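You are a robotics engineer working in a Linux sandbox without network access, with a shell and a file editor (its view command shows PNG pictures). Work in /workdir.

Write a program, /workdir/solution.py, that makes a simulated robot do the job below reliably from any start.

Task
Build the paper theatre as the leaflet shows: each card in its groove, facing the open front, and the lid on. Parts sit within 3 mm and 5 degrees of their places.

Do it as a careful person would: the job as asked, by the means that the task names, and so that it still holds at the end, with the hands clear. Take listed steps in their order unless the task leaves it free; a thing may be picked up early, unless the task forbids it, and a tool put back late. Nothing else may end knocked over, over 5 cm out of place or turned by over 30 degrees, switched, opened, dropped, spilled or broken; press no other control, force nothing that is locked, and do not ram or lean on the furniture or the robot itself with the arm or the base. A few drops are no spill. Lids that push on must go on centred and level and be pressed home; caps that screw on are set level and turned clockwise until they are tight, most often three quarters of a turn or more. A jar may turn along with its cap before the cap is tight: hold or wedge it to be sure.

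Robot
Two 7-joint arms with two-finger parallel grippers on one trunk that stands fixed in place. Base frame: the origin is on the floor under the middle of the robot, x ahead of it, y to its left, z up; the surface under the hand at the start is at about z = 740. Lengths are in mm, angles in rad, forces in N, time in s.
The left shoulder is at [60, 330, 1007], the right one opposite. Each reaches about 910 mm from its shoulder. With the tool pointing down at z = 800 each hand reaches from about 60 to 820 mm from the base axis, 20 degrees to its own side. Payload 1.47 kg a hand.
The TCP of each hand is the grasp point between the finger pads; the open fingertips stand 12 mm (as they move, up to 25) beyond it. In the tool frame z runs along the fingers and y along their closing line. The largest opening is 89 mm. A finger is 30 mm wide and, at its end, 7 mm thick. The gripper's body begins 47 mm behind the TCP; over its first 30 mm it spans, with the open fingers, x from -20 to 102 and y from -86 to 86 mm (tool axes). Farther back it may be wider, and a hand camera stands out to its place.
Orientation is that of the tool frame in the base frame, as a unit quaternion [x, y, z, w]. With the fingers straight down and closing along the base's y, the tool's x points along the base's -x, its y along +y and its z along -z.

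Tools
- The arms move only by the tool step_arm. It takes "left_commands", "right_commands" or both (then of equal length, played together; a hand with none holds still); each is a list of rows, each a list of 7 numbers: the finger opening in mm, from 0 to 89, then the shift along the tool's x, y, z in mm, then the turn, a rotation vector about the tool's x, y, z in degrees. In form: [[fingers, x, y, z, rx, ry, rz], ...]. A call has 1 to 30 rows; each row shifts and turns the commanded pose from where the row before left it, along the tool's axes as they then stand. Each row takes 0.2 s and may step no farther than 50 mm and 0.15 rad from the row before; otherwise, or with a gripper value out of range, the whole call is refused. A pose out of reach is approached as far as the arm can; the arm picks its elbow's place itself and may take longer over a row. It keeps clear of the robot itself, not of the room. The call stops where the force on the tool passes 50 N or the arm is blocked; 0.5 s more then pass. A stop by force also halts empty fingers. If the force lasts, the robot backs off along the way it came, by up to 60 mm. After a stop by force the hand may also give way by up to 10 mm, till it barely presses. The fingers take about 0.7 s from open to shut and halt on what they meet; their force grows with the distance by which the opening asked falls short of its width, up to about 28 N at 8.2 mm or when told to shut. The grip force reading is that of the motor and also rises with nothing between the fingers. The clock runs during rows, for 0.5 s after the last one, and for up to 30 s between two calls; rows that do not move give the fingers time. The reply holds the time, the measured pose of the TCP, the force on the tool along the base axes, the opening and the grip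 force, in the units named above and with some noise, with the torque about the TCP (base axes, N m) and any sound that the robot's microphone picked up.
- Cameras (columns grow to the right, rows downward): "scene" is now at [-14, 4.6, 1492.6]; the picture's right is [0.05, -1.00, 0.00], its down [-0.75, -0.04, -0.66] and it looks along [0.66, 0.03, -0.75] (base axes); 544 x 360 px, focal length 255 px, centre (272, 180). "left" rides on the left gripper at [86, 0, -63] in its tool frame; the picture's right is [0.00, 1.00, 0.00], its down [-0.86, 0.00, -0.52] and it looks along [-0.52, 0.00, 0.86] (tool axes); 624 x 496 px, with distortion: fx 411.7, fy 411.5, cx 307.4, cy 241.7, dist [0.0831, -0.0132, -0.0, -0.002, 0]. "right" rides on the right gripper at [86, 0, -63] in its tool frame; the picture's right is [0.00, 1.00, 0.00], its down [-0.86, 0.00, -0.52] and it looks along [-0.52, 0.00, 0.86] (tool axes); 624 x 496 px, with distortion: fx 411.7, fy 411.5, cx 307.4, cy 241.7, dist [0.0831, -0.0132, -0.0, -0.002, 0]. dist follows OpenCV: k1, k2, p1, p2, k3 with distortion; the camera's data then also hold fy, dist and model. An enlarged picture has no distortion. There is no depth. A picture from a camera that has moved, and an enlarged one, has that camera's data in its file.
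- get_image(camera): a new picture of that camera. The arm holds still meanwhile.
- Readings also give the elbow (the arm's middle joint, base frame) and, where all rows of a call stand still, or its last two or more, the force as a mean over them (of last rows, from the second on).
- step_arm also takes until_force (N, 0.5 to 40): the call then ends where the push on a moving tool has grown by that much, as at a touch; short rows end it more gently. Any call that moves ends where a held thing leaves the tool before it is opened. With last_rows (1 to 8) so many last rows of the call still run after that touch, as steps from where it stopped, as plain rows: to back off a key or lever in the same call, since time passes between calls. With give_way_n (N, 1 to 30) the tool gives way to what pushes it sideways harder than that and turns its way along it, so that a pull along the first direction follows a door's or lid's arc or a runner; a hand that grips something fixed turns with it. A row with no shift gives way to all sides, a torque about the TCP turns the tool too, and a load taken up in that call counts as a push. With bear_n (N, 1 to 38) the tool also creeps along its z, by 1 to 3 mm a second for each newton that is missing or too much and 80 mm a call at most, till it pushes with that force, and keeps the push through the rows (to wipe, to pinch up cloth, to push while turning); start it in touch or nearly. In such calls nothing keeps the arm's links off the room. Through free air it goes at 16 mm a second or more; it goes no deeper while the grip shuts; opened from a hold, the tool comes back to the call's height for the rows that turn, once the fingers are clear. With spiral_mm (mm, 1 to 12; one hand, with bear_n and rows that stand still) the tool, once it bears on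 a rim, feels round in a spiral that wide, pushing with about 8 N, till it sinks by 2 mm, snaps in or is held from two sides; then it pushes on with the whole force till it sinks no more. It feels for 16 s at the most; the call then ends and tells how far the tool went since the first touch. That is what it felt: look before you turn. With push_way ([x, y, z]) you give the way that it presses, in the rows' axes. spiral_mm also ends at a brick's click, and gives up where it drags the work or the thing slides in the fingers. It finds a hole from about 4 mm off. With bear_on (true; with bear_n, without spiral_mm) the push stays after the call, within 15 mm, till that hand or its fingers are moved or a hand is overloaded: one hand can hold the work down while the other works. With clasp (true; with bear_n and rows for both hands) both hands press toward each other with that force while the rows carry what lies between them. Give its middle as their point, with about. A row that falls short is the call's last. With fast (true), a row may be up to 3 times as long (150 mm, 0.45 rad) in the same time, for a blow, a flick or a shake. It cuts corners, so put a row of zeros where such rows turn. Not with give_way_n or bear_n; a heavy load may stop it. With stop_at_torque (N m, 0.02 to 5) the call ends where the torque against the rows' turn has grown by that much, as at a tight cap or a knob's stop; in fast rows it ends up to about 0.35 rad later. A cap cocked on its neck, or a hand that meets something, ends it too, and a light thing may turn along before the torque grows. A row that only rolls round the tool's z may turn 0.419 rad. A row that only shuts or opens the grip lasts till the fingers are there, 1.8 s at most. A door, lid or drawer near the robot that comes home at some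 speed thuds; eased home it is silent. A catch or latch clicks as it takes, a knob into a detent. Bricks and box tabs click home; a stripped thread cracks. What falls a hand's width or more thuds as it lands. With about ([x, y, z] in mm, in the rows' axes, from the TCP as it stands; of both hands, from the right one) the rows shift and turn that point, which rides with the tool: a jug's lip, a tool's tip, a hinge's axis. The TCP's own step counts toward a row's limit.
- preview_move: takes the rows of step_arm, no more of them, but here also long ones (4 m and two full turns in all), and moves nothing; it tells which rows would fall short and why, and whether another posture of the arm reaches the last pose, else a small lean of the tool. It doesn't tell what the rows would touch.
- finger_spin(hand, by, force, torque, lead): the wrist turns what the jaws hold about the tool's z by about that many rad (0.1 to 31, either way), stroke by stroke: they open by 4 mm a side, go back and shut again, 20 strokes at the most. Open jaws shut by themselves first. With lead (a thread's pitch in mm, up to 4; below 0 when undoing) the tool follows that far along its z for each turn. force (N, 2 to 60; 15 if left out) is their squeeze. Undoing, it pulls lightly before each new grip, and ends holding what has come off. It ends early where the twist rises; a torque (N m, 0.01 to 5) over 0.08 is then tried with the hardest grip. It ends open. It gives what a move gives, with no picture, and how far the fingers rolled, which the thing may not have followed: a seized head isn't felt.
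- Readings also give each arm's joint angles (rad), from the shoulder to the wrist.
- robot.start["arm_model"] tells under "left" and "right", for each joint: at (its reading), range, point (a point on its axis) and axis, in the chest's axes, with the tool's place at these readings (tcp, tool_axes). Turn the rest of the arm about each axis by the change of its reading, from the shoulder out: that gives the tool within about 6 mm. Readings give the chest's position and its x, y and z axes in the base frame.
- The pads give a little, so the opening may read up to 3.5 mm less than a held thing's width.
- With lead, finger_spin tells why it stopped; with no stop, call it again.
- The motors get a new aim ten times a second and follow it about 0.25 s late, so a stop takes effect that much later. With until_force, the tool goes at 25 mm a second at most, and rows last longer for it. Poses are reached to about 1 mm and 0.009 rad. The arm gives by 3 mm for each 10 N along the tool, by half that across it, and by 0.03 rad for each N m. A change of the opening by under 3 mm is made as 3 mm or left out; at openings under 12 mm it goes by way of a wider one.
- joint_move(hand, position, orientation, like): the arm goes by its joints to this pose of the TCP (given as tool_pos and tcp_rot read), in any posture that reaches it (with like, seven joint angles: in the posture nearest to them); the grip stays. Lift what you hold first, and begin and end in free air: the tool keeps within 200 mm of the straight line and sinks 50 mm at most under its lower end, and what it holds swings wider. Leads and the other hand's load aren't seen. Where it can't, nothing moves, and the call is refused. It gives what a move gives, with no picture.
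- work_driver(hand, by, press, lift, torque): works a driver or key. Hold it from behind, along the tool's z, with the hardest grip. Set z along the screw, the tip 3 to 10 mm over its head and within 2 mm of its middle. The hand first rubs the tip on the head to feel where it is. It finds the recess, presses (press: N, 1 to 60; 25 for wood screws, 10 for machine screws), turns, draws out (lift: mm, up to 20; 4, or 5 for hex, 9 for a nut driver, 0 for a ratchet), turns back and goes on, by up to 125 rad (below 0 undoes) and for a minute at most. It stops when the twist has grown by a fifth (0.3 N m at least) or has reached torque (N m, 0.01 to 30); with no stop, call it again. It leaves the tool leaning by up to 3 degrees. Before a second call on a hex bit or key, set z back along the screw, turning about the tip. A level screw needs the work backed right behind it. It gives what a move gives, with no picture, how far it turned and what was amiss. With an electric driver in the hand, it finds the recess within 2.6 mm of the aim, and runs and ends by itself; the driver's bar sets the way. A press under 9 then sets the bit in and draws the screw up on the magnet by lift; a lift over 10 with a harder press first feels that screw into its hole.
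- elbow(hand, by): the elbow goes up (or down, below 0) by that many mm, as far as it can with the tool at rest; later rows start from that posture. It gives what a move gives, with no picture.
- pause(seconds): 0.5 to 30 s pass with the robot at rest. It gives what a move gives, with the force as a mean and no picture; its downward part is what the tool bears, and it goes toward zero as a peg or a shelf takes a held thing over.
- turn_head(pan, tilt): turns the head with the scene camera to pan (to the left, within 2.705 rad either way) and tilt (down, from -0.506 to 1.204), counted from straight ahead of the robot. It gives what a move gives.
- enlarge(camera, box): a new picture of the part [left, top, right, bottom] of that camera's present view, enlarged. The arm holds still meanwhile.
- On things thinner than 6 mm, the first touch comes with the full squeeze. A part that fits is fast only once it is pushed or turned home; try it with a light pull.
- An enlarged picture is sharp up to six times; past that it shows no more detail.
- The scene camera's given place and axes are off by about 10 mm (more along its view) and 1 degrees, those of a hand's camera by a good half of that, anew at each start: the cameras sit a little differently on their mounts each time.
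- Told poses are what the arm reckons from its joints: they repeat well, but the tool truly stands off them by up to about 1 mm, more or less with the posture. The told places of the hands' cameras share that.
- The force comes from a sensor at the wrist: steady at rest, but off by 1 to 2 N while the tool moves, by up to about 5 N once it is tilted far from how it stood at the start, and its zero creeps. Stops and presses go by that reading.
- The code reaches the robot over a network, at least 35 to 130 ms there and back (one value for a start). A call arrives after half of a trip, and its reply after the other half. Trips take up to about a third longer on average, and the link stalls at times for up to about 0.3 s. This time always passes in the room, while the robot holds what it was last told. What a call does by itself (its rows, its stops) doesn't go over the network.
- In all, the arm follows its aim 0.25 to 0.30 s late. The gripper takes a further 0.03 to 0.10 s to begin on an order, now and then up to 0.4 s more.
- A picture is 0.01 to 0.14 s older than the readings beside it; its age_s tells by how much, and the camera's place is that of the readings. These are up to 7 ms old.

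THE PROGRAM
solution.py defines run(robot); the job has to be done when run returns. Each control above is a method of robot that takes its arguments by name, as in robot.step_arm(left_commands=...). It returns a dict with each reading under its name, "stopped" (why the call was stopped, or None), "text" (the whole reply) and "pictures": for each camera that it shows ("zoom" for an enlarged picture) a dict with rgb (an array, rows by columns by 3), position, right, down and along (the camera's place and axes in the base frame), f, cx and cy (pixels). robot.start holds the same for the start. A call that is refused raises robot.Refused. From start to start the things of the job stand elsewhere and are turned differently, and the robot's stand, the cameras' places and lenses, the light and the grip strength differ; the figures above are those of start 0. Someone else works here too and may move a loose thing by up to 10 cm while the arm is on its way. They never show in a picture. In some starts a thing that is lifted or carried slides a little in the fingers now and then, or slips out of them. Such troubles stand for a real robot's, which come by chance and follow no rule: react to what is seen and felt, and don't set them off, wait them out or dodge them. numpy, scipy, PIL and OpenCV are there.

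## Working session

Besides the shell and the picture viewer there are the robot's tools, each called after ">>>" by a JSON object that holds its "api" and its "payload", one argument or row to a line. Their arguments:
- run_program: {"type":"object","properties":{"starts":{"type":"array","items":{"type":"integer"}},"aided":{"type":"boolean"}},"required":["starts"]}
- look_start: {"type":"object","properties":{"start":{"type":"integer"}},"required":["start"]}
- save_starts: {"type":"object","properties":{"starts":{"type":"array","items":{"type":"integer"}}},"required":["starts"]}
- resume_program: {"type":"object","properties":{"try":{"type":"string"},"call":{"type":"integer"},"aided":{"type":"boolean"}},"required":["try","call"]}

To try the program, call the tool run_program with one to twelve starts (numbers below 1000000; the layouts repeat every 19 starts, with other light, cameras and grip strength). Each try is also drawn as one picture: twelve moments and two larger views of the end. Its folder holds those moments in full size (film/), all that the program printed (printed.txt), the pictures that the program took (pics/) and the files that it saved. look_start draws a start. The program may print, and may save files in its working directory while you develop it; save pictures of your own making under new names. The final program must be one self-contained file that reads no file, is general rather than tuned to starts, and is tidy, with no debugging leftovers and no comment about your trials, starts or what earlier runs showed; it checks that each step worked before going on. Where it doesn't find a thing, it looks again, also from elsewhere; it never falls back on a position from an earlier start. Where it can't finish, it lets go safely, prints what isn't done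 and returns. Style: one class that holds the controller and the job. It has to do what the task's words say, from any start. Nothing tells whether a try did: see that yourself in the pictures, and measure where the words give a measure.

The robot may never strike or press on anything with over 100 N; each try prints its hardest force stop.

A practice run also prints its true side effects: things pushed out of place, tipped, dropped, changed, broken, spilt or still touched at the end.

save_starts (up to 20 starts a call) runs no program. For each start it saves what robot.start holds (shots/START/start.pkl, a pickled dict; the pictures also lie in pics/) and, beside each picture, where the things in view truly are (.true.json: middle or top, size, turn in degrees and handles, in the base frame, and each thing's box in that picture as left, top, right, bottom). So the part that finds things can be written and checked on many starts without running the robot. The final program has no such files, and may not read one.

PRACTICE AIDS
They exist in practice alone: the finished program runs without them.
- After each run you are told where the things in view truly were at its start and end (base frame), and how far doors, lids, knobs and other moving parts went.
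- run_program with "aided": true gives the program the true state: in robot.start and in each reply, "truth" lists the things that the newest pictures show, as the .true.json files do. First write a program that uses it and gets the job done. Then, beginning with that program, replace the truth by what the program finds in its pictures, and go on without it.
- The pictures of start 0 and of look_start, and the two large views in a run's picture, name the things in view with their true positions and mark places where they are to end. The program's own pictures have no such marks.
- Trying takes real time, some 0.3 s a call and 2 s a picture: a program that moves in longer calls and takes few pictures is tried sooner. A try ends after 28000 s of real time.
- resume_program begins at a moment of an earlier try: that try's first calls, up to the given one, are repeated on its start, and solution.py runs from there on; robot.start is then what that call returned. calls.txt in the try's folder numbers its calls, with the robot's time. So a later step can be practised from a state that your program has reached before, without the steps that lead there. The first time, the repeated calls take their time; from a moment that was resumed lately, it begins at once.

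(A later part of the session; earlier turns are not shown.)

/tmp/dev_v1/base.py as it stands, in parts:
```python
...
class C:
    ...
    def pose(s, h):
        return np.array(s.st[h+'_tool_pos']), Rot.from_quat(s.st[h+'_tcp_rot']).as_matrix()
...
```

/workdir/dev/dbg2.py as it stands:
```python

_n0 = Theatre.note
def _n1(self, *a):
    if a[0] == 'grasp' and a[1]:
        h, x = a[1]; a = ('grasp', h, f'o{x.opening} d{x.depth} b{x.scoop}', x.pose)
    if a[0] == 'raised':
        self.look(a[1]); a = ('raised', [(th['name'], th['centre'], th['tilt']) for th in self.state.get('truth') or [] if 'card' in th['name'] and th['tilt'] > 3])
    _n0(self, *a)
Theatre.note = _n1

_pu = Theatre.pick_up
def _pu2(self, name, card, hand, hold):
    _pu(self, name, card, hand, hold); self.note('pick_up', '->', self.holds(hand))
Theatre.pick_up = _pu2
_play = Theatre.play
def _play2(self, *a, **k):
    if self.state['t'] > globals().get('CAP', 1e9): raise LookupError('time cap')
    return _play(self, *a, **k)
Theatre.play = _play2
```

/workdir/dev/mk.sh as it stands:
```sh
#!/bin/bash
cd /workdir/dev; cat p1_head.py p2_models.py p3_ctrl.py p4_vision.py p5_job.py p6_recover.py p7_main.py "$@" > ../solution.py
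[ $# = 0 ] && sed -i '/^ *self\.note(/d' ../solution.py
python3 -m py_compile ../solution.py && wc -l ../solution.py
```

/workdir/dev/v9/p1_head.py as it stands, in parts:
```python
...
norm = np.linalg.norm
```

```bash
cd /workdir/dev; cat p5_job.py
```

```text
    # --------------------------------------------------------- finding parts

    def nearer_hand(self, pose):
        return min(SIDE, key=lambda hand: norm(pose[:3, 3] - self.arm[hand]["shoulder"]))

    def park(self, hand):
        try:
            if norm(self.tool(hand)[:3, 3] - self.parking(hand)[:3, 3]) > 10:
                self.travel(hand, self.parking(hand))
        except RuntimeError:
            if self.holds(hand):
                self.let_go(hand)
            self.unfold(hand)
        if np.abs(np.array(self.state[hand + "_joint angles"])[[0, 2, 4]]).max() > 1.0:
            self.unfold(hand)

    def park_hands(self):
        for hand in sorted(SIDE, key=lambda hand: self.tool(hand)[2, 3]):
            self.park(hand)

    def way_to(self, hand, pose, height=TRAVEL):
        """Up, across above everything on the table, and down to a pose."""
        return [self.leaned(hand, shifted(end, UP * (height - end[2, 3])))
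                for end in (self.tool(hand), pose) if end[2, 3] < height - 5] + [pose]

    def travel(self, hand, pose, height=TRAVEL):
        return self.move(hand, *self.way_to(hand, pose, height))

    def can_get_to(self, hand, first, last):
        """Parks the other hand and asks the robot whether this one would travel to a pose and on to another."""
        self.park(OTHER[hand])
        rows = np.array(self.rows(hand, [*self.way_to(hand, first), last], 200.0, 30.0)).tolist()
        try:
            return "fall short" not in self.robot.preview_move(**{hand + "_commands": rows})["text"]
        except self.robot.Refused:
            return False

    def hover(self, hand, point, yaw, aside=0.0, back=20.0):
        """Brings the hand over a point so that its camera has what lies below in view."""
        self.park(OTHER[hand])
        self.travel(hand, self.leaned(hand, pointing_down(point, yaw) @ frame((back, aside, 0))))
        return self.look(hand)

    def survey(self, by_hand=False):
        """Pictures of the whole table, each with the place that it shows."""
        if by_hand:
            zones = [(x, y, TABLE + 290) for y in (450, 200, -50, -300) for x in (450, 680)]
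            self.tiles = [(self.hover("left" if y > 0 else "right", (x, y, z), 180), (x, y))
                          for x, y, z in zones]
        self.park_hands()
        if not by_hand:
            self.tiles = [(self.zoom((640, y, TABLE + 40), 640), (640, y)) for y in (420, 80, -260)]

    def sightings(self, name):
        """Yields where a part seems to be: by the last survey first, then by new ones."""
        height = {"case": 0.0, "lid": BOARD + LID_HEIGHT}.get(name, BOARD + CARD[2])
        swing = 180 if name in ("case", "lid") else 60
        for attempt in range(4):
            if attempt:
                self.survey(by_hand=attempt == 2)
            jitter = upright((3 * attempt, 3 * attempt, TABLE + height), 2 * attempt - 90)
            lifts = np.arange(-attempt, attempt + 1) * 12
            sure, pose = max((self.locate(view, name, shifted(jitter, (*zone, 0)), 260, swing, ROUGH, lifts)
                              for view, zone in self.tiles), key=lambda result: result[0])
            if sure > (0.5 if attempt < 2 else 0.35):
                yield levelled(pose, TABLE + height)
        raise RuntimeError(f"the {name} was not found")

    def calibrate(self, hand):
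        """Looks at the case from four sides, for its place and for how the hand's camera sits."""
        views, seen = [], []
        case, lifts = self.place["case"], np.arange(-45, 46, 4.5)
        for yaw, aside in ((90, 40), (150, -40), (210, 40), (270, -40))[::SIDE[hand]]:
            views.append(self.hover(hand, carry(case, UP * (CASE_Z + 135)), yaw, aside))
            sure, pose = self.locate(views[-1], "case", case, 56, 15, ROUGH, lifts)
            if sure < 0.7:
                return False
            seen.append(pose)
            case, lifts = levelled(pose), pose[2, 3] - TABLE + np.arange(-9, 10, 4.5)
        terms = np.vstack([np.c_[view["told"][:3, :3], -np.eye(3)[:, :2]] for view in views])
        gaps = np.concatenate([UP * TABLE - pose[:3, 3] for pose in seen])
        solution = np.linalg.lstsq(terms, gaps, rcond=None)[0]
        if np.abs(terms @ solution - gaps).max() > 3:
            return False
        self.mount[hand] = shifted(self.mount[hand], solution[:3])
        case = upright((*solution[3:], TABLE), yaw_of(case))
        (case,), (share,), self.mount = self.fit(views, [("case", case, STANDING * (1, 1, 0.05, 1, 1, 1))],
                                                 loose={hand: UNKNOWN_MOUNT}, reaches=(8, 6, 4, 3, 2))
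        self.place["case"] = case
        return share > 0.7

    def calibrate_head(self):
        """Sets the head's camera by the case, whose place a hand has just measured."""
        case = self.place["case"]
        self.park_hands()
        view = self.zoom(carry(case, UP * 50), 400)
        sure, seen = self.locate(view, "case", case, 56, 10, ROUGH, lifts=range(-36, 37, 9))
        if sure < 0.6:
            return False
        shift = view["told"][:3, :3].T @ (case[:3, 3] - seen[:3, 3])
        self.mount["scene"] = shifted(self.mount["scene"], shift)
        _, (share,), self.mount = self.fit([view], [("case", case, FIXED)], loose={"scene": UNKNOWN_MOUNT * 2})
        return share > 0.6

    # -------------------------------------------------------------- the case

    def work_place(self):
        """A bare place that both hands reach well, with a clear way to it from the case."""
        view, start = self.look("scene"), self.place["case"][:3, 3]
        corner, cell = np.array([250.0, -350.0, TABLE]), 5.0
        grid = corner + cell * np.stack(np.mgrid[:130, :160, :1], -1)[:, :, 0]
        wooden = sample(tone(view, "wood"), project(view, carry(inv(self.eye(view)), grid)))
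        bare = (cv2.blur(wooden, (5, 5)) > 0.3) | (norm(grid - start, axis=2) < 100)
        room = cell * cv2.distanceTransform(bare.astype(np.uint8), cv2.DIST_L2, 5)

        def cost(spot):
            way = sample(room, (line(start, spot, 12) - corner)[:, 1::-1] / cell)
            there = room[tuple(((spot - corner)[:2] / cell).astype(int))]
            return norm(spot[:2] - (450, 30)) + 8 * max(110 - there, 0) + 4 * max(95 - way.min(), 0)

        return upright(min(grid[30:70:2, 40:120:2].reshape(-1, 3), key=cost), -90)

    def wall_hold(self, hand, goal):
        """The handiest hold on a wall of the case, clear of its cards, for carrying it to the goal."""
        case, options = self.place["case"], []
        filled = [groove for groove, name in zip(GROOVES, ORDER) if name not in self.waiting]
        level, side, along = CASE_Z - 8, (CASE_X + RIB_X) / 2, min([35, *filled]) - 23
        walls = [((s * side, along, level), 90, 80) for s in (1, -1)]
        for point, yaw, bother in walls if filled else [((0, (CASE_Y + WALL_Y) / 2, level), 0, 0), *walls]:
            for flip in (0, 180):
                pose = case @ pointing_down(point, yaw + flip)
                outward = pose[:3, 0] * np.sign(pose[:3, 0] @ (pose[:3, 3] - self.arm[hand]["shoulder"]))
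                try:
                    hold = inv(case) @ shifted(self.leaned(hand, shifted(pose, UP * 40), outward), UP * -40)
                except RuntimeError:
                    continue
                (first, roll), (last, end_roll) = (self.split(hand, at @ hold) for at in (case, goal))
                strain = 10 * max(abs(roll) - 140, abs(end_roll) - 140, 0)
                strain += sum(300 for at in (case, goal) if not self.can_reach(hand, at @ hold))
                bother += 10 * max(90 - norm(pose[:2, 3] - self.last_seen[:2]), 0)
                options.append((bother + strain + 10 * norm(first[3:6]) + abs(last[6] - first[6]) / 2,
                                hold, last[6] - first[6]))
        if not options:
            raise RuntimeError("the case is out of reach")
        return min(options, key=lambda option: option[0])[1:]

    def carry_case(self, hand, goal):
        case = self.place["case"]
        hold, turn = self.wall_hold(hand, goal)
        self.opening[hand] = 34.0
        self.travel(hand, shifted(case @ hold, UP * 42))
        if self.move(hand, case @ hold, step=5, until=5) and self.grip(hand, 0.0) > 3:
            way = [upright(case[:3, 3] + (goal - case)[:3, 3] * part + UP * 26, yaw_of(case) + turn * part)
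                   for part in np.linspace(0, 1, int(abs(turn) / 5) + 12)]
            if self.move(hand, *[pose @ hold for pose in way], step=12):
                self.move(hand, goal @ hold, step=4, until=8)
            self.place["case"] = levelled(self.tool(hand) @ inv(hold))
        self.grip(hand, 34.0)
        self.move(hand, self.tool(hand) @ frame((0, 0, -45)), step=15)
        self.opening[hand] = OPEN

    def move_case(self, goal):
        """Carries the case to a place with a hand that is free."""
        for _ in range(4):
            self.check_places()
            if (apart(goal, self.place["case"]) < (30, 10)).all():
                return
            hand = self.nearer_hand((goal + self.place["case"]) / 2)
            self.carry_case(OTHER[hand] if self.holds(hand) else hand, goal)
        raise RuntimeError("the case could not be moved")

    def case_is_aside(self):
        return apart(self.work, self.place["case"])[0] > 150

    def set_out_case(self):
        """Stands the case between the hands with its open front toward the robot."""
        for _ in range(4):
            with self.trying():
                for case in self.sightings("case"):
                    self.place["case"], hand = case, self.nearer_hand(case)
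                    if self.calibrate(hand) and self.calibrate_head():
                        break
                self.work = self.work_place()
                self.carry_case(hand, self.work)
                if (self.calibrate(hand) and (apart(self.work, self.place["case"]) < (40, 15)).all()
                        and self.calibrate(OTHER[hand]) and self.calibrate_head()):
                    return
            self.empty_hands()
            self.survey()
        raise LookupError("the case could not be set out")

    # ------------------------------------------------------ taking and aiming

    def find(self, name, offset, spread):
        """The hand for a part and the part's pose, as that hand sees it from an offset."""
        for pose in self.sightings(name):
            for _ in range(3):
                hand = self.nearer_hand(pose)
                self.opening[hand] = OPEN
                yaw = 180 if name == "lid" else yaw_of(pose) + (180 if hand == "left" else 0)
                view = self.hover(hand, carry(pose, offset), yaw)
                sure, seen = self.locate(view, name, pose, 48, 25, spread)
                if sure < 0.6:
                    break
                if (apart(pose, seen) < (15, 12)).all():
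                    return hand, seen
                pose = levelled(seen, pose[2, 3])

    def sight(self, hand, name, held):
        """Measures the case and the part held over it, with the head and the hand at once.

        Gives the part's pose in the hand, or None where the two were not both made out.
        """
        case, part = levelled(self.place["case"]), self.tool(hand) @ held
        views = [self.zoom(carry(case, UP * 95), 380), self.look(hand)]
        if name == "lid":
            spread = BY_KNOB
            _, part = self.locate(views[1], name, part, 8, 15, spread, lifts=(-10, -5, 0), axes=part[:3, :3])
        else:
            spread = PINCHED
            _, part = self.locate(views[0], name, part, 24, 25, spread, axes=part[:3, [2, 0, 1]])
        sure, case = self.locate(views[0], "case", case, 12, 5, STANDING, screens=[(name, part)])
        if sure < 0.55:
            wide = self.zoom(carry(case, UP * 50), 640)
            sure, case = self.locate(wide, "case", case, 136, 60, STANDING, screens=[(name, part)])
            if sure > 0.7:
                self.place["case"] = levelled(case)
            return None
        (case, part), shares, _ = self.fit(views, [("case", levelled(case), STANDING), (name, part, spread)],
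                                           loose={"scene": KNOWN_MOUNT}, reaches=(8, 6, 4, 3, 2, 2))
        self.note("sight", name, shares, inv(case) @ part, inv(self.tool(hand)) @ part, case)
        if min(shares) < 0.6:
            return None
        self.place["case"] = case
        return inv(self.tool(hand)) @ part

    def line_up(self, hand, name, held, goal):
        """Steers the held part to a pose in the case's frame; gives its pose in the hand."""
        clearance = 22.0
        for attempt in range(8):
            aim = self.place["case"] @ shifted(goal, UP * clearance) @ inv(held)
            if apart(aim, self.tool(hand))[0] > 50:
                self.travel(hand, aim, height=aim[2, 3] + 4)
            else:
                self.move(hand, aim, step=8)
            if not self.holds(hand):
                raise RuntimeError(f"the {name} slipped out of the fingers")
            seen = self.sight(hand, name, held)
            if seen is None:
                clearance = 24.0 + 3 * attempt
                continue
            held = seen
            if (apart(self.place["case"] @ goal, self.tool(hand) @ held) < (2.5, 1.5)).all():
                return held
            clearance = 0.0
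        raise RuntimeError(f"the {name} could not be lined up with the case")

    def lead(self, hand, held, poses, step, until):
        """Leads the held part through poses in the case's frame, up to a touch."""
        return self.move(hand, *[self.place["case"] @ pose @ inv(held) for pose in poses], step=step, until=until)

    # ------------------------------------------------------------- the cards

    def take_card(self, name):
        """Draws a card from its stand; gives the hand and the card's pose in it."""
        hand, card = self.find("standing " + name, (0, -50, 125), LEANING)
        self.last_seen, hold = card[:3, 3], edge_hold(0, 180 if hand == "left" else 0)
        grasp = self.leaned(hand, card @ hold, card[:3, 1], carry(card, (0, 0, -CARD[2])))
        self.opening[hand] = 30.0 + 2.5 * apart(card @ hold, grasp)[1]
        self.move(hand, self.leaned(hand, grasp @ frame((0, 0, -35))))
        if not self.move(hand, grasp, step=5, until=4) or not 0.6 < self.grip(hand, 0.0) < 4:
            self.let_go(hand)
            raise RuntimeError(f"the {name} card was missed")
        self.move(hand, self.leaned(hand, grasp @ frame((0, 0, -25))), step=5)
        if not self.holds(hand):
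            raise RuntimeError(f"the {name} card slipped out of the fingers")
        return hand, inv(hold)

    def card_is_in_stand(self, name):
        self.check_places()
        stand = dict(self.things(None))[name]
        sure, card = self.locate(self.zoom(stand[:3, 3], 400), "standing " + name, stand, 16, 10, LEANING)
        self.note("in stand", sure, apart(stand, card))
        return sure > 0.65 and (apart(stand, card) < (20, 12)).all()

    def insert_card(self, name, hand, held):
        """Dips one corner into the groove, draws it to the wall, and levels the card going down."""
        groove = GROOVES[ORDER.index(name)]

        def dipped(gap, height, tilt=4.0):
            corner = (WALL_X - gap + min(height, 0) * np.tan(np.radians(tilt)), groove, CASE_Z + height)
            return frame(corner, (0, tilt, 0)) @ frame((-CARD[0], 0, CARD[2]))

        for attempt in range(5):
            held = self.line_up(hand, name, held, dipped(2.6, 5))
            level = frame((0, groove, CASE_Z + CARD[2] - 16))
            tips = carry(level @ inv(held), [(-15, 0, FINGERTIP), (15, 0, FINGERTIP)])[:, 2].min() - CASE_Z
            push, free_load = 0.3 + 0.4 * attempt, self.load(hand)
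            if (self.lead(hand, held, [dipped(2.6, 5), dipped(2.6, -4)], 1.5, 3.5)
                    and self.lead(hand, held, [dipped(-push, -4), dipped(-push, -12)], 1.5, 7)
                    and self.lead(hand, held, [level, shifted(level, UP * (2.5 - tips))], 4, 9)):
                self.grip(hand, 20.0)
                return
            self.note("blocked", name, inv(self.place["case"]) @ self.tool(hand) @ held)
            held = self.ease_out(hand, name, held, free_load)
        raise RuntimeError(f"the {name} card would not go into its groove")

    def ease_out(self, hand, name, held, free_load):
        """Squares a card that is cocked between the walls and lifts it out, unless the case comes along."""
        for _ in range(4):
            if not self.holds(hand):
                raise RuntimeError(f"the {name} card slipped out of the fingers")
            seen = self.sight(hand, name, held)
            held = held if seen is None else seen
            card = inv(self.place["case"]) @ self.tool(hand) @ held
            feet = carry(card, CARD * [(-1, 0, -1), (1, 0, -1)])[:, 2]
            self.note("stuck", card, feet - CASE_Z, self.load(hand) - free_load)
            if feet.max() < CASE_Z - 6:
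                self.lead(hand, held, [frame((0, card[1, 3], feet.min() + CARD[2]))], 1, 12)
            low = self.aim[hand]
            if all(self.move(hand, shifted(low, UP * rise), step=5) and self.load(hand) < free_load + 1.3
                   for rise in (8, CASE_Z + 22 - feet.min())):
                return held
            self.note("hangs", self.load(hand) - free_load)
            self.move(hand, low, step=3, until=8)
        raise LookupError(f"the {name} card is wedged in the case")

    def seat(self, name):
        return frame((0, GROOVES[ORDER.index(name)], FLOOR + CARD[2]))

    def card_is_seated(self, name):
        view = self.zoom(carry(self.place["case"], UP * 60), 350)
        _, case = self.locate(view, "case", levelled(self.place["case"]), 12, 5, STANDING)
        (case, card), shares, _ = self.fit([view], [("case", case, STANDING),
                                                    (name, case @ self.seat(name), SLOTTED)])
        self.note("seated", name, shares, inv(case) @ card)
        return min(shares) > 0.5 and (apart(case @ self.seat(name), card) < (2.5, 2)).all()

    def install_card(self, name):
        """Brings a card into its groove, from its stand or from wherever it has got to."""
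        self.last_seen = dict(self.things(None))[name][:3, 3]
        for attempt in range(8):
            with self.trying():
                in_stand = attempt == 0 or (attempt < 3 and self.card_is_in_stand(name))
                hand, held = self.take_card(name) if in_stand else self.regain_card(name)
                if self.case_is_aside():
                    self.move_case(self.work)
                self.insert_card(name, hand, held)
            self.park_hands()
            if not any(map(self.holds, SIDE)) and self.card_is_seated(name):
                self.models["case"]["boxes"].append(carry(self.seat(name), [-CARD, CARD]))
                self.waiting.remove(name)
                return
        raise LookupError(f"the {name} card could not be seated")

    # --------------------------------------------------------------- the lid

    def find_fallen_lid(self):
        """Searches for the lid on the table, on the case and leaning on it; gives a hand and its pose."""
        self.check_places()
        case = levelled(self.place["case"])
        for zone in self.zones():
            views = self.look_around(zone, (-100, 0, 100))
            guesses = [(upright((*zone[:2], TABLE + 18), 0), 200)]
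            if norm((case[:3, 3] - zone)[:2]) < 250:
                leaning = [upright(0, yaw) @ frame((0, -105, 65), (50, 0, 0)) for yaw in range(0, 360, 90)]
                guesses += [(case @ pose, 56) for pose in (frame(UP * (CASE_Z + 8)), *leaning)]
            sure, lid = max((self.locate(view, "lid", guess, span, 180, FALLEN, axes=guess[:3, :3])
                             for view in views for guess, span in guesses), key=lambda result: result[0])
            (lid,), (share,), _ = self.fit(views, [("lid", lid, FALLEN)], reaches=(14, 8, 5, 3, 2),
                                           screens=self.things("lid"))
            self.note("fallen lid", sure, share, lid)
            if min(sure, share) > 0.55:
                self.last_seen = lid[:3, 3]
                return self.nearer_hand(lid), lid
        raise LookupError("the lid was not found")

    def take_lid(self, hand, lid):
        """Lifts the lid by its knob; gives the lid's pose in the hand."""
        case = self.place["case"]
        outline = np.stack(np.mgrid[-45:116:20, -90:91:20, :1], -1).reshape(-1, 3)

        def cost(hold):
            beside = np.abs(carry(inv(case) @ lid @ hold, outline))[:, :2] - (CASE_X, CASE_Y)
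            rolls = [abs(self.split(hand, at @ hold)[1]) for at in (lid, case)]
            return max(rolls) + 20 * max(10 - beside.max(1).min(), 0)

        hold = min((pointing_down(UP * (FINGERTIP + 2), yaw) for yaw in range(0, 360, 15)), key=cost)
        self.opening[hand] = 50.0
        self.park(OTHER[hand])
        self.travel(hand, lid @ shifted(hold, UP * 35))
        if not self.move(hand, lid @ hold, step=5, until=5) or not 15 < self.grip(hand, 0.0) < 28:
            self.let_go(hand)
            raise RuntimeError("the lid was missed")
        self.move(hand, shifted(lid @ hold, UP * 20), step=5)
        return inv(hold)

    def put_lid_on(self, hand, held):
        """Hooks a back corner of the lid over the case's, draws it snug, levels and presses it."""
        def dipped(gap, height, tilt=3.0):
            corner = frame((CASE_X + gap, CASE_Y + gap, CASE_Z + height), (-tilt, tilt, 0))
            return corner @ frame((-CASE_X - LID_PLAY, -CASE_Y - LID_PLAY, LID_HEIGHT))

        for attempt in range(5):
            held = self.line_up(hand, "lid", held, dipped(3, 5))
            pull = 0.2 + 0.3 * attempt
            if (self.lead(hand, held, [dipped(3, 5), dipped(3, -3.5)], 1.5, 4)
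                    and self.lead(hand, held, [dipped(-pull, -3.5, tilt) for tilt in (3, 1.5, 0)], 1, 8)):
                self.lead(hand, held, [shifted(LID_HOME, UP * 3), shifted(LID_HOME, UP * -7)], 1, 15)
                self.note("lid down", inv(self.place["case"]) @ self.tool(hand) @ held)
                self.grip(hand, 50.0)
                return
            self.note("blocked lid", inv(self.place["case"]) @ self.tool(hand) @ held)
            self.move(hand, shifted(self.aim[hand], UP * 25), step=5)
        raise RuntimeError("the lid would not go on")

    def lid_is_on(self, hand):
        self.opening[hand], home = OPEN, self.place["case"] @ LID_HOME
        view = self.hover(hand, carry(home, UP * 146), 180)
        sure, lid = self.locate(view, "lid", home, 12, 5, ROUGH)
        self.note("lid on", sure, inv(home) @ lid)
        return sure > 0.6 and (apart(home, lid) < (2.4, 1.5)).all()

    def install_lid(self):
        self.last_seen = self.place["lid"][:3, 3]
        for attempt in range(8):
            with self.trying():
                hand, lid = self.find_fallen_lid() if attempt else self.find("lid", UP * 170, STANDING)
                self.put_lid_on(hand, self.take_lid(hand, lid))
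                if self.lid_is_on(hand):
                    return
            self.empty_hands()
        raise LookupError("the lid could not be put on")
```

```bash
cd /workdir/dev; cat p1_head.py p3_ctrl.py p7_main.py
```

```text
"""Builds the paper theatre: seven cards into their grooves, back to front, then the lid."""
from collections import namedtuple
from contextlib import contextmanager, suppress
from functools import cache
from heapq import heappop, heappush
from itertools import product

import cv2
import numpy as np
from scipy.spatial import ConvexHull
from scipy.spatial.transform import Rotation
from scipy.stats import siegelslopes

SIDE = {"left": 1, "right": -1}
OTHER = {"left": "right", "right": "left"}
UP = np.array([0.0, 0.0, 1.0])
TABLE = 740.0
OPEN = 89.0

# A way to take a fallen card; scoop is the card's length from the edge taken, or 0 for a pinch.
Hold = namedtuple("Hold", "cost opening depth scoop pose")
# A way to shift a lying card: open fingertips push it from a spot behind it, shut ones press on it at any of the spots.
Slide = namedtuple("Slide", "cost shift opening way spots")


def frame(position=(0, 0, 0), turn=(0, 0, 0)):
    """A pose as a 4 x 4 matrix, from a position and a rotation vector in degrees."""
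    pose = np.eye(4)
    pose[:3, :3] = Rotation.from_rotvec(np.radians(turn)).as_matrix()
    pose[:3, 3] = position
    return pose


def upright(position, yaw):
    return frame(position, (0, 0, yaw))


def pointing_down(position, yaw):
    return upright(position, yaw) @ frame(turn=(0, 180, 0))


def turn_of(pose):
    return np.degrees(Rotation.from_matrix(pose[:3, :3]).as_rotvec())


def yaw_of(pose):
    return np.degrees(np.arctan2(-pose[0, 1], pose[1, 1]))


def wrap(angle):
    return (angle + 180.0) % 360.0 - 180.0


def levelled(pose, height=TABLE):
    return upright((*pose[:2, 3], height), yaw_of(pose))


def apart(first, second):
    """Distance in mm and angle in degrees between two poses."""
    gap = np.linalg.inv(first) @ second
    return np.array([np.linalg.norm(gap[:3, 3]), np.linalg.norm(turn_of(gap))])


def carry(pose, points):
    return np.asarray(points, float) @ pose[:3, :3].T + pose[:3, 3]


def shifted(pose, shift):
    return frame(shift) @ pose


def turned(pose, turn, about=None):
    """The pose turned by a rotation vector in base axes, about a point or its own origin."""
    about = pose[:3, 3] if about is None else np.asarray(about)
    return frame(about, turn) @ frame(-about) @ pose


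inv = np.linalg.inv
norm = np.linalg.norm



class Theatre:
    """The controller and the job.

    A step that another try may mend raises RuntimeError; LookupError means that nothing is left to try.
    """

    def __init__(self, robot):
        self.robot = robot
        self.state = robot.start
        self.opening = {hand: OPEN for hand in SIDE}
        self.aim = {hand: self.tool(hand) for hand in SIDE}
        self.arm = {hand: self.measure_arm(hand) for hand in SIDE}
        self.mount = {camera: np.eye(4) for camera in ("scene", *SIDE)}
        self.gains = dict.fromkeys(self.mount)
        self.models = {"case": case_model(), "lid": lid_model()}
        for name in ORDER:
            self.models[name] = card_model(name, in_stand=False)
            self.models["standing " + name] = card_model(name, in_stand=True)
        for board, stands in STANDS.items():
            self.models[board] = board_model(stands)
        self.all_holds = card_holds()
        self.sure_holds = [hold for hold in self.all_holds if hold.depth >= DEEP or not hold.scoop]
        self.overview, self.tiles = None, []
        self.place, self.work = {}, None
        self.waiting = list(ORDER)
        self.table, self.edge_places = upright((BODY[0][1][0], 0, TABLE), 0), None
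        self.last_seen = np.zeros(3)
        self.tried, self.strokes, self.visited, self.route = [], [], [], []

    @contextmanager
    def trying(self):
        """Ends a try at a step where it goes wrong in a way that another try may mend."""
        try:
            yield
        except RuntimeError as trouble:
            print(f"Trying again, as {trouble}.")

    # ------------------------------------------------------------------ arms

    def measure_arm(self, hand):
        """Shoulder, greatest stretch, and the wrist's place behind and beside the tool."""
        model = self.robot.start["arm_model"][hand]
        points, axis = np.array(model["point"]), np.array(model["axis"][6])
        wrist = points[5] - model["tcp"]
        return {"shoulder": points[1] + self.robot.start["chest position"],
                "stretch": norm(points[3] - points[1]) + norm(points[4] - points[3]),
                "behind": abs(wrist @ axis), "beside": norm(np.cross(wrist, axis))}

    def tool(self, hand):
        pose = frame(self.state[hand + "_tool_pos"])
        pose[:3, :3] = Rotation.from_quat(self.state[hand + "_tcp_rot"]).as_matrix()
        return pose

    def spare_reach(self, hand, pose):
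        arm, axis = self.arm[hand], pose[..., :3, 2]
        line = pose[..., :3, 3] - arm["behind"] * axis - arm["shoulder"]
        across = norm(np.cross(line, axis), axis=-1) - arm["beside"]
        return arm["stretch"] - 13.0 - np.hypot((line * axis).sum(-1), across)

    def can_reach(self, hand, poses):
        """Which poses are neither too far off nor too near the shoulder, and within the roll's range."""
        line = poses[..., :3, 3] - self.arm[hand]["shoulder"]
        wrist = (line - self.arm[hand]["behind"] * poses[..., :3, 2])[..., :2]
        facing = (poses[..., :2, 0] * wrist).sum(-1) / norm(wrist, axis=-1)
        return ((self.spare_reach(hand, poses) > 0) & (facing > -0.94)
                & (np.minimum(norm(wrist, axis=-1), norm(line[..., :2], axis=-1)) > 235))

    def leaned(self, hand, pose, outward=None, about=None):
        """The pose with the wrist leaned toward the shoulder just as far as reach asks."""
        if outward is None:
            outward = pose[:3, 3] - self.arm[hand]["shoulder"]
        axis = np.cross(outward, UP)
        for lean in np.arange(0.0, 45.0, 0.5):
            trial = turned(pose, axis / norm(axis) * lean, about)
            if self.spare_reach(hand, trial) >= 0:
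                return trial
        raise RuntimeError(f"a place is out of the {hand} arm's reach")

    def split(self, hand, pose):
        """Position, tilt, yaw and wrist roll; the yaw is counted on through the roll's range."""
        axis = np.cross(-UP, pose[:3, 2])
        tilt = axis / max(norm(axis), 1e-9) * np.degrees(np.arccos(np.clip(-pose[2, 2], -1, 1)))
        line = pose[:3, 3] - self.arm[hand]["shoulder"]
        bearing = heading(line)
        roll = wrap(yaw_of(turned(pose, -tilt)) - bearing - 180.0)
        return np.r_[pose[:3, 3], tilt, bearing + 180.0 + roll], roll

    def rows(self, hand, poses, step, turn=8.0):
        """Rows of step_arm that lead through the poses."""
        last = self.aim[hand]
        start, roll = self.split(hand, last)
        joint = SIDE[hand] * np.degrees(self.state[hand + "_joint angles"][6])
        start[6] += 360.0 * round((joint - roll) / 360.0)
        rows = []
        for pose in poses:
            end = self.split(hand, pose)[0]
            if abs(wrap(end[6] - start[6])) < 20:
                end[6] = start[6] + wrap(end[6] - start[6])
            way = end - start
            count = int(np.ceil(max(norm(way[:3]) / step, (norm(way[3:6]) + abs(way[6])) / turn, 1)))
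            for i in range(1, count + 1):
                at = start + way * i / count
                here = turned(pointing_down(at[:3], at[6]), at[3:6])
                change = inv(last) @ here
                rows.append([self.opening[hand], *change[:3, 3], *turn_of(change)])
                last = here
            start = end
        return rows

    def play(self, hand, rows, **options):
        for first in range(0, len(rows), 30):
            part = [[float(value) for value in row] for row in rows[first:first + 30]]
            self.state = self.robot.step_arm(**{hand + "_commands": part}, **options)
            if self.state["stopped"]:
                return False
        return True

    def still(self, hand, count=2):
        return [[self.opening[hand], 0, 0, 0, 0, 0, 0]] * count

    def track(self, hand, aim):
        """Notes the commanded pose, which lies within the arm's resolution of the measured one."""
        tool = self.tool(hand)
        self.aim[hand] = shifted(turned(tool, np.clip(turn_of(aim @ inv(tool)), -0.33, 0.33)),
                                 np.clip(aim[:3, 3] - tool[:3, 3], -0.65, 0.65))

    def move(self, hand, *poses, step=40.0, until=None):
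        """Goes through the poses; False where a touch or a loss ended the move early."""
        options = {"until_force": until} if until else {}
        carrying = self.holds(hand)
        arrived = self.play(hand, self.rows(hand, poses, step) + self.still(hand), **options)
        if not arrived:
            self.rest()
        self.track(hand, poses[-1])
        if carrying:
            self.last_seen = self.tool(hand)[:3, 3]
        if arrived and not until and (apart(poses[-1], self.tool(hand)) > (8, 3)).any():
            raise RuntimeError(f"the {hand} arm fell short of its aim")
        return arrived

    def rest(self, seconds=0.5):
        self.state = self.robot.pause(seconds=seconds)

    def grip(self, hand, opening):
        self.opening[hand] = opening
        self.play(hand, self.still(hand, 4))
        self.track(hand, self.aim[hand])
        return self.state[hand + "_finger_gap"]

    def holds(self, hand):
        return self.opening[hand] == 0 and self.state[hand + "_finger_gap"] > 0.5

    def load(self, hand):
        return -self.state[hand + "_wrist_force"][2]

    def let_go(self, hand):
        """Lowers what a hand holds until it rests, opens the fingers and draws back."""
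        if self.holds(hand):
            drop = max(self.aim[hand][2, 3] - TABLE - FINGERTIP, 0)
            self.move(hand, shifted(self.aim[hand], -drop * UP), step=5, until=4)
        if self.opening[hand] == 0:
            self.grip(hand, self.state[hand + "_finger_gap"] + 18)
        self.move(hand, self.leaned(hand, self.aim[hand] @ frame((0, 0, -35))), step=10)

    def empty_hands(self):
        for hand in filter(self.holds, SIDE):
            self.let_go(hand)

    def parking(self, hand):
        return pointing_down((540, 500 * SIDE[hand], TABLE + 290), 90 * SIDE[hand])

    def unfold(self, hand):
        """From any posture to the parking place, with the elbow up and the wrist mid-range."""
        pose = self.parking(hand)
        try:
            self.state = self.robot.joint_move(
                hand=hand, position=pose[:3, 3].tolist(),
                orientation=Rotation.from_matrix(pose[:3, :3]).as_quat().tolist(),
                like=[-0.25, 0.15, -0.1, 1.75, 0.0, 1.25, -1.9])
        except self.robot.Refused:
            pass
        self.track(hand, pose)
        self.move(hand, pose)

    # ----------------------------------------------------------------- the job

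    def get_ready(self):
        for hand in SIDE:
            self.unfold(hand)
        self.state = self.robot.turn_head(pan=0.1, tilt=0.85)
        self.overview = self.look("scene")
        self.survey()
        self.set_out_case()
        self.survey()
        self.note_places()

    def build(self):
        try:
            self.get_ready()
            for name in ORDER:
                self.install_card(name)
            self.install_lid()
            print("The theatre is built.")
        except Exception as trouble:
            print(f"Given up, as {trouble}. Not in place: {', '.join([*self.waiting, 'lid'])}.")
        for hand in SIDE:
            with suppress(RuntimeError, self.robot.Refused):
                if self.holds(hand):
                    self.let_go(hand)
                self.park(hand)


def run(robot):
    Theatre(robot).build()
```

```bash
cd /workdir/dev; python3 - <<'E'
s=open('p5_job.py').read()
s=s.replace("                bother += 10 * max(90 - norm(pose[:2, 3] - self.last_seen[:2]), 0)\n","                strain += 10 * max(90 - norm(pose[:2, 3] - self.last_seen[:2]), 0)\n")
open('p5_job.py','w').write(s)
E
mkdir -p v10; cp p1_head.py p2_models.py p3_ctrl.py p4_vision.py p5_job.py p6_recover.py p7_main.py v10/
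./mk.sh; awk 'length>120' ../solution.py; python3 unused.py; cat inj.py x20.py cap.py sm.sh
```

```text
1758 ../solution.py
unused top ['__init__', 'run']

def _inject(plan_fn):
    line_up, play = Theatre.line_up, Theatre.play
    def lu(self, hand, name, held, goal):
        if not hasattr(self, 'todo'):
            self.rng = np.random.default_rng(int(abs(self.robot.start['left_tool_pos'][0]) * 10)); self.todo = plan_fn(self.rng); self.note('PLAN', list(self.todo))
        if name in self.todo: self.todo.remove(name); self.armed = name
        return line_up(self, hand, name, held, goal)
    def pl(self, hand, rows, **o):
        name = getattr(self, 'armed', None)
        if not name: return play(self, hand, rows, **o)
        self.armed = None; n = len(rows) - 2; k = int(self.rng.integers(int(n * (LOW if name != "lid" else 0)), max(1, int(n * SHARE)) + 1))
        rows = [list(r) for r in rows + self.still(hand, 3)]
        for r in rows[k:]: r[0] = 45.0 if name == 'lid' else 14.0
        play(self, hand, rows[:k + 3]); self.rest(1.0); play(self, hand, self.still(hand, 4))
        self.note('INJECT', name, f'{k}/{n}', self.tool(hand)[:3, 3]); return False
    Theatre.line_up, Theatre.play = lu, pl
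_ff = Theatre.find_fallen
def _ff2(self, name):
    r = _ff(self, name); th = [t for t in self.state.get('truth') or [] if name in t['name']]
    if th: self.note('  true', th[0]['centre'], th[0]['yaw'], th[0]['tilt'], 'found', r[:3, 3], heading(r[:3, 0]), np.degrees(np.arccos(r[2, 1])))
    return r
Theatre.find_fallen = _ff2
LOW, SHARE = 0.2, 1.0
_inject(lambda rng: [str(n) for n in rng.choice(ORDER, 3, replace=False)])
CAP = 2400
#!/bin/bash
# summary of a batch: ./sm.sh 036
for d in /workdir/runs/$1_*; do python3 - $d <<'P'
import sys,re
L=open(sys.argv[1]+'/log.txt').read().splitlines(); out=sys.argv[1].split('/')[-1]+':'
for l in L:
    w=l.split()
    if len(w)<3: continue
    if w[2]=='INJECT': out+=f'\n  {w[1]} {w[3]} {w[4]}:'
    elif w[2]=='find_fallen' and (not out.endswith(')')) and '<' in l: p=[float(x) for x in l[l.rindex('<')+1:].split()[:3]]; last=f' ({p[0]:.0f},{p[1]:.0f},{p[2]-740:.0f})'; out+=last if out[-1] in ':-.' else ''
    elif w[2]=='grasp' and w[3]!='None': out+=f' {w[3][0]}{w[5]}{"p" if w[6]=="b0" else "s"}'
    elif w[2]=='pick_up': out+='+' if w[-1]=='True' else '-'
    elif w[2]=='plan_route': out+=f' plan{w[4][1:]}'
    elif w[2]=='move_case': out+=' MOVE'
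    elif w[2:4]==['in','stand'] and float(w[4])>0.3: out+=' stand?'+w[4]
    elif w[2]=='touched': out+=' D' if w[3]=='True' and abs(float(w[4]))<4 else ' d?'
    elif w[2]=='hand_over': out+=' H'
    elif w[2]=='card_is_seated' and out[-1] not in ':.' and w[-1]=='True': out+=' seated.'
    elif w[2]=='RAISED': out+=f' [{w[1]} '+' '.join(w[4:])+']'
    elif w[2:4]==['fallen','lid']: out+=f' lid?{w[4]},{w[5]}'
    elif w[2:4]==['lid','on']: out+=f' on:{w[4]}'
    elif 'Error' in l and 'raise' not in l: out+=' '+l
    elif 'limit' in l or ('STOP' in l and 'by as much' not in l and 'left the' not in l): out+=' !'+w[1]
print(out)
P
done
```

```bash
cd /workdir/dev; ./mk.sh debug.py dbg2.py inj.py x20.py cap.py
```

```text
1873 ../solution.py
```

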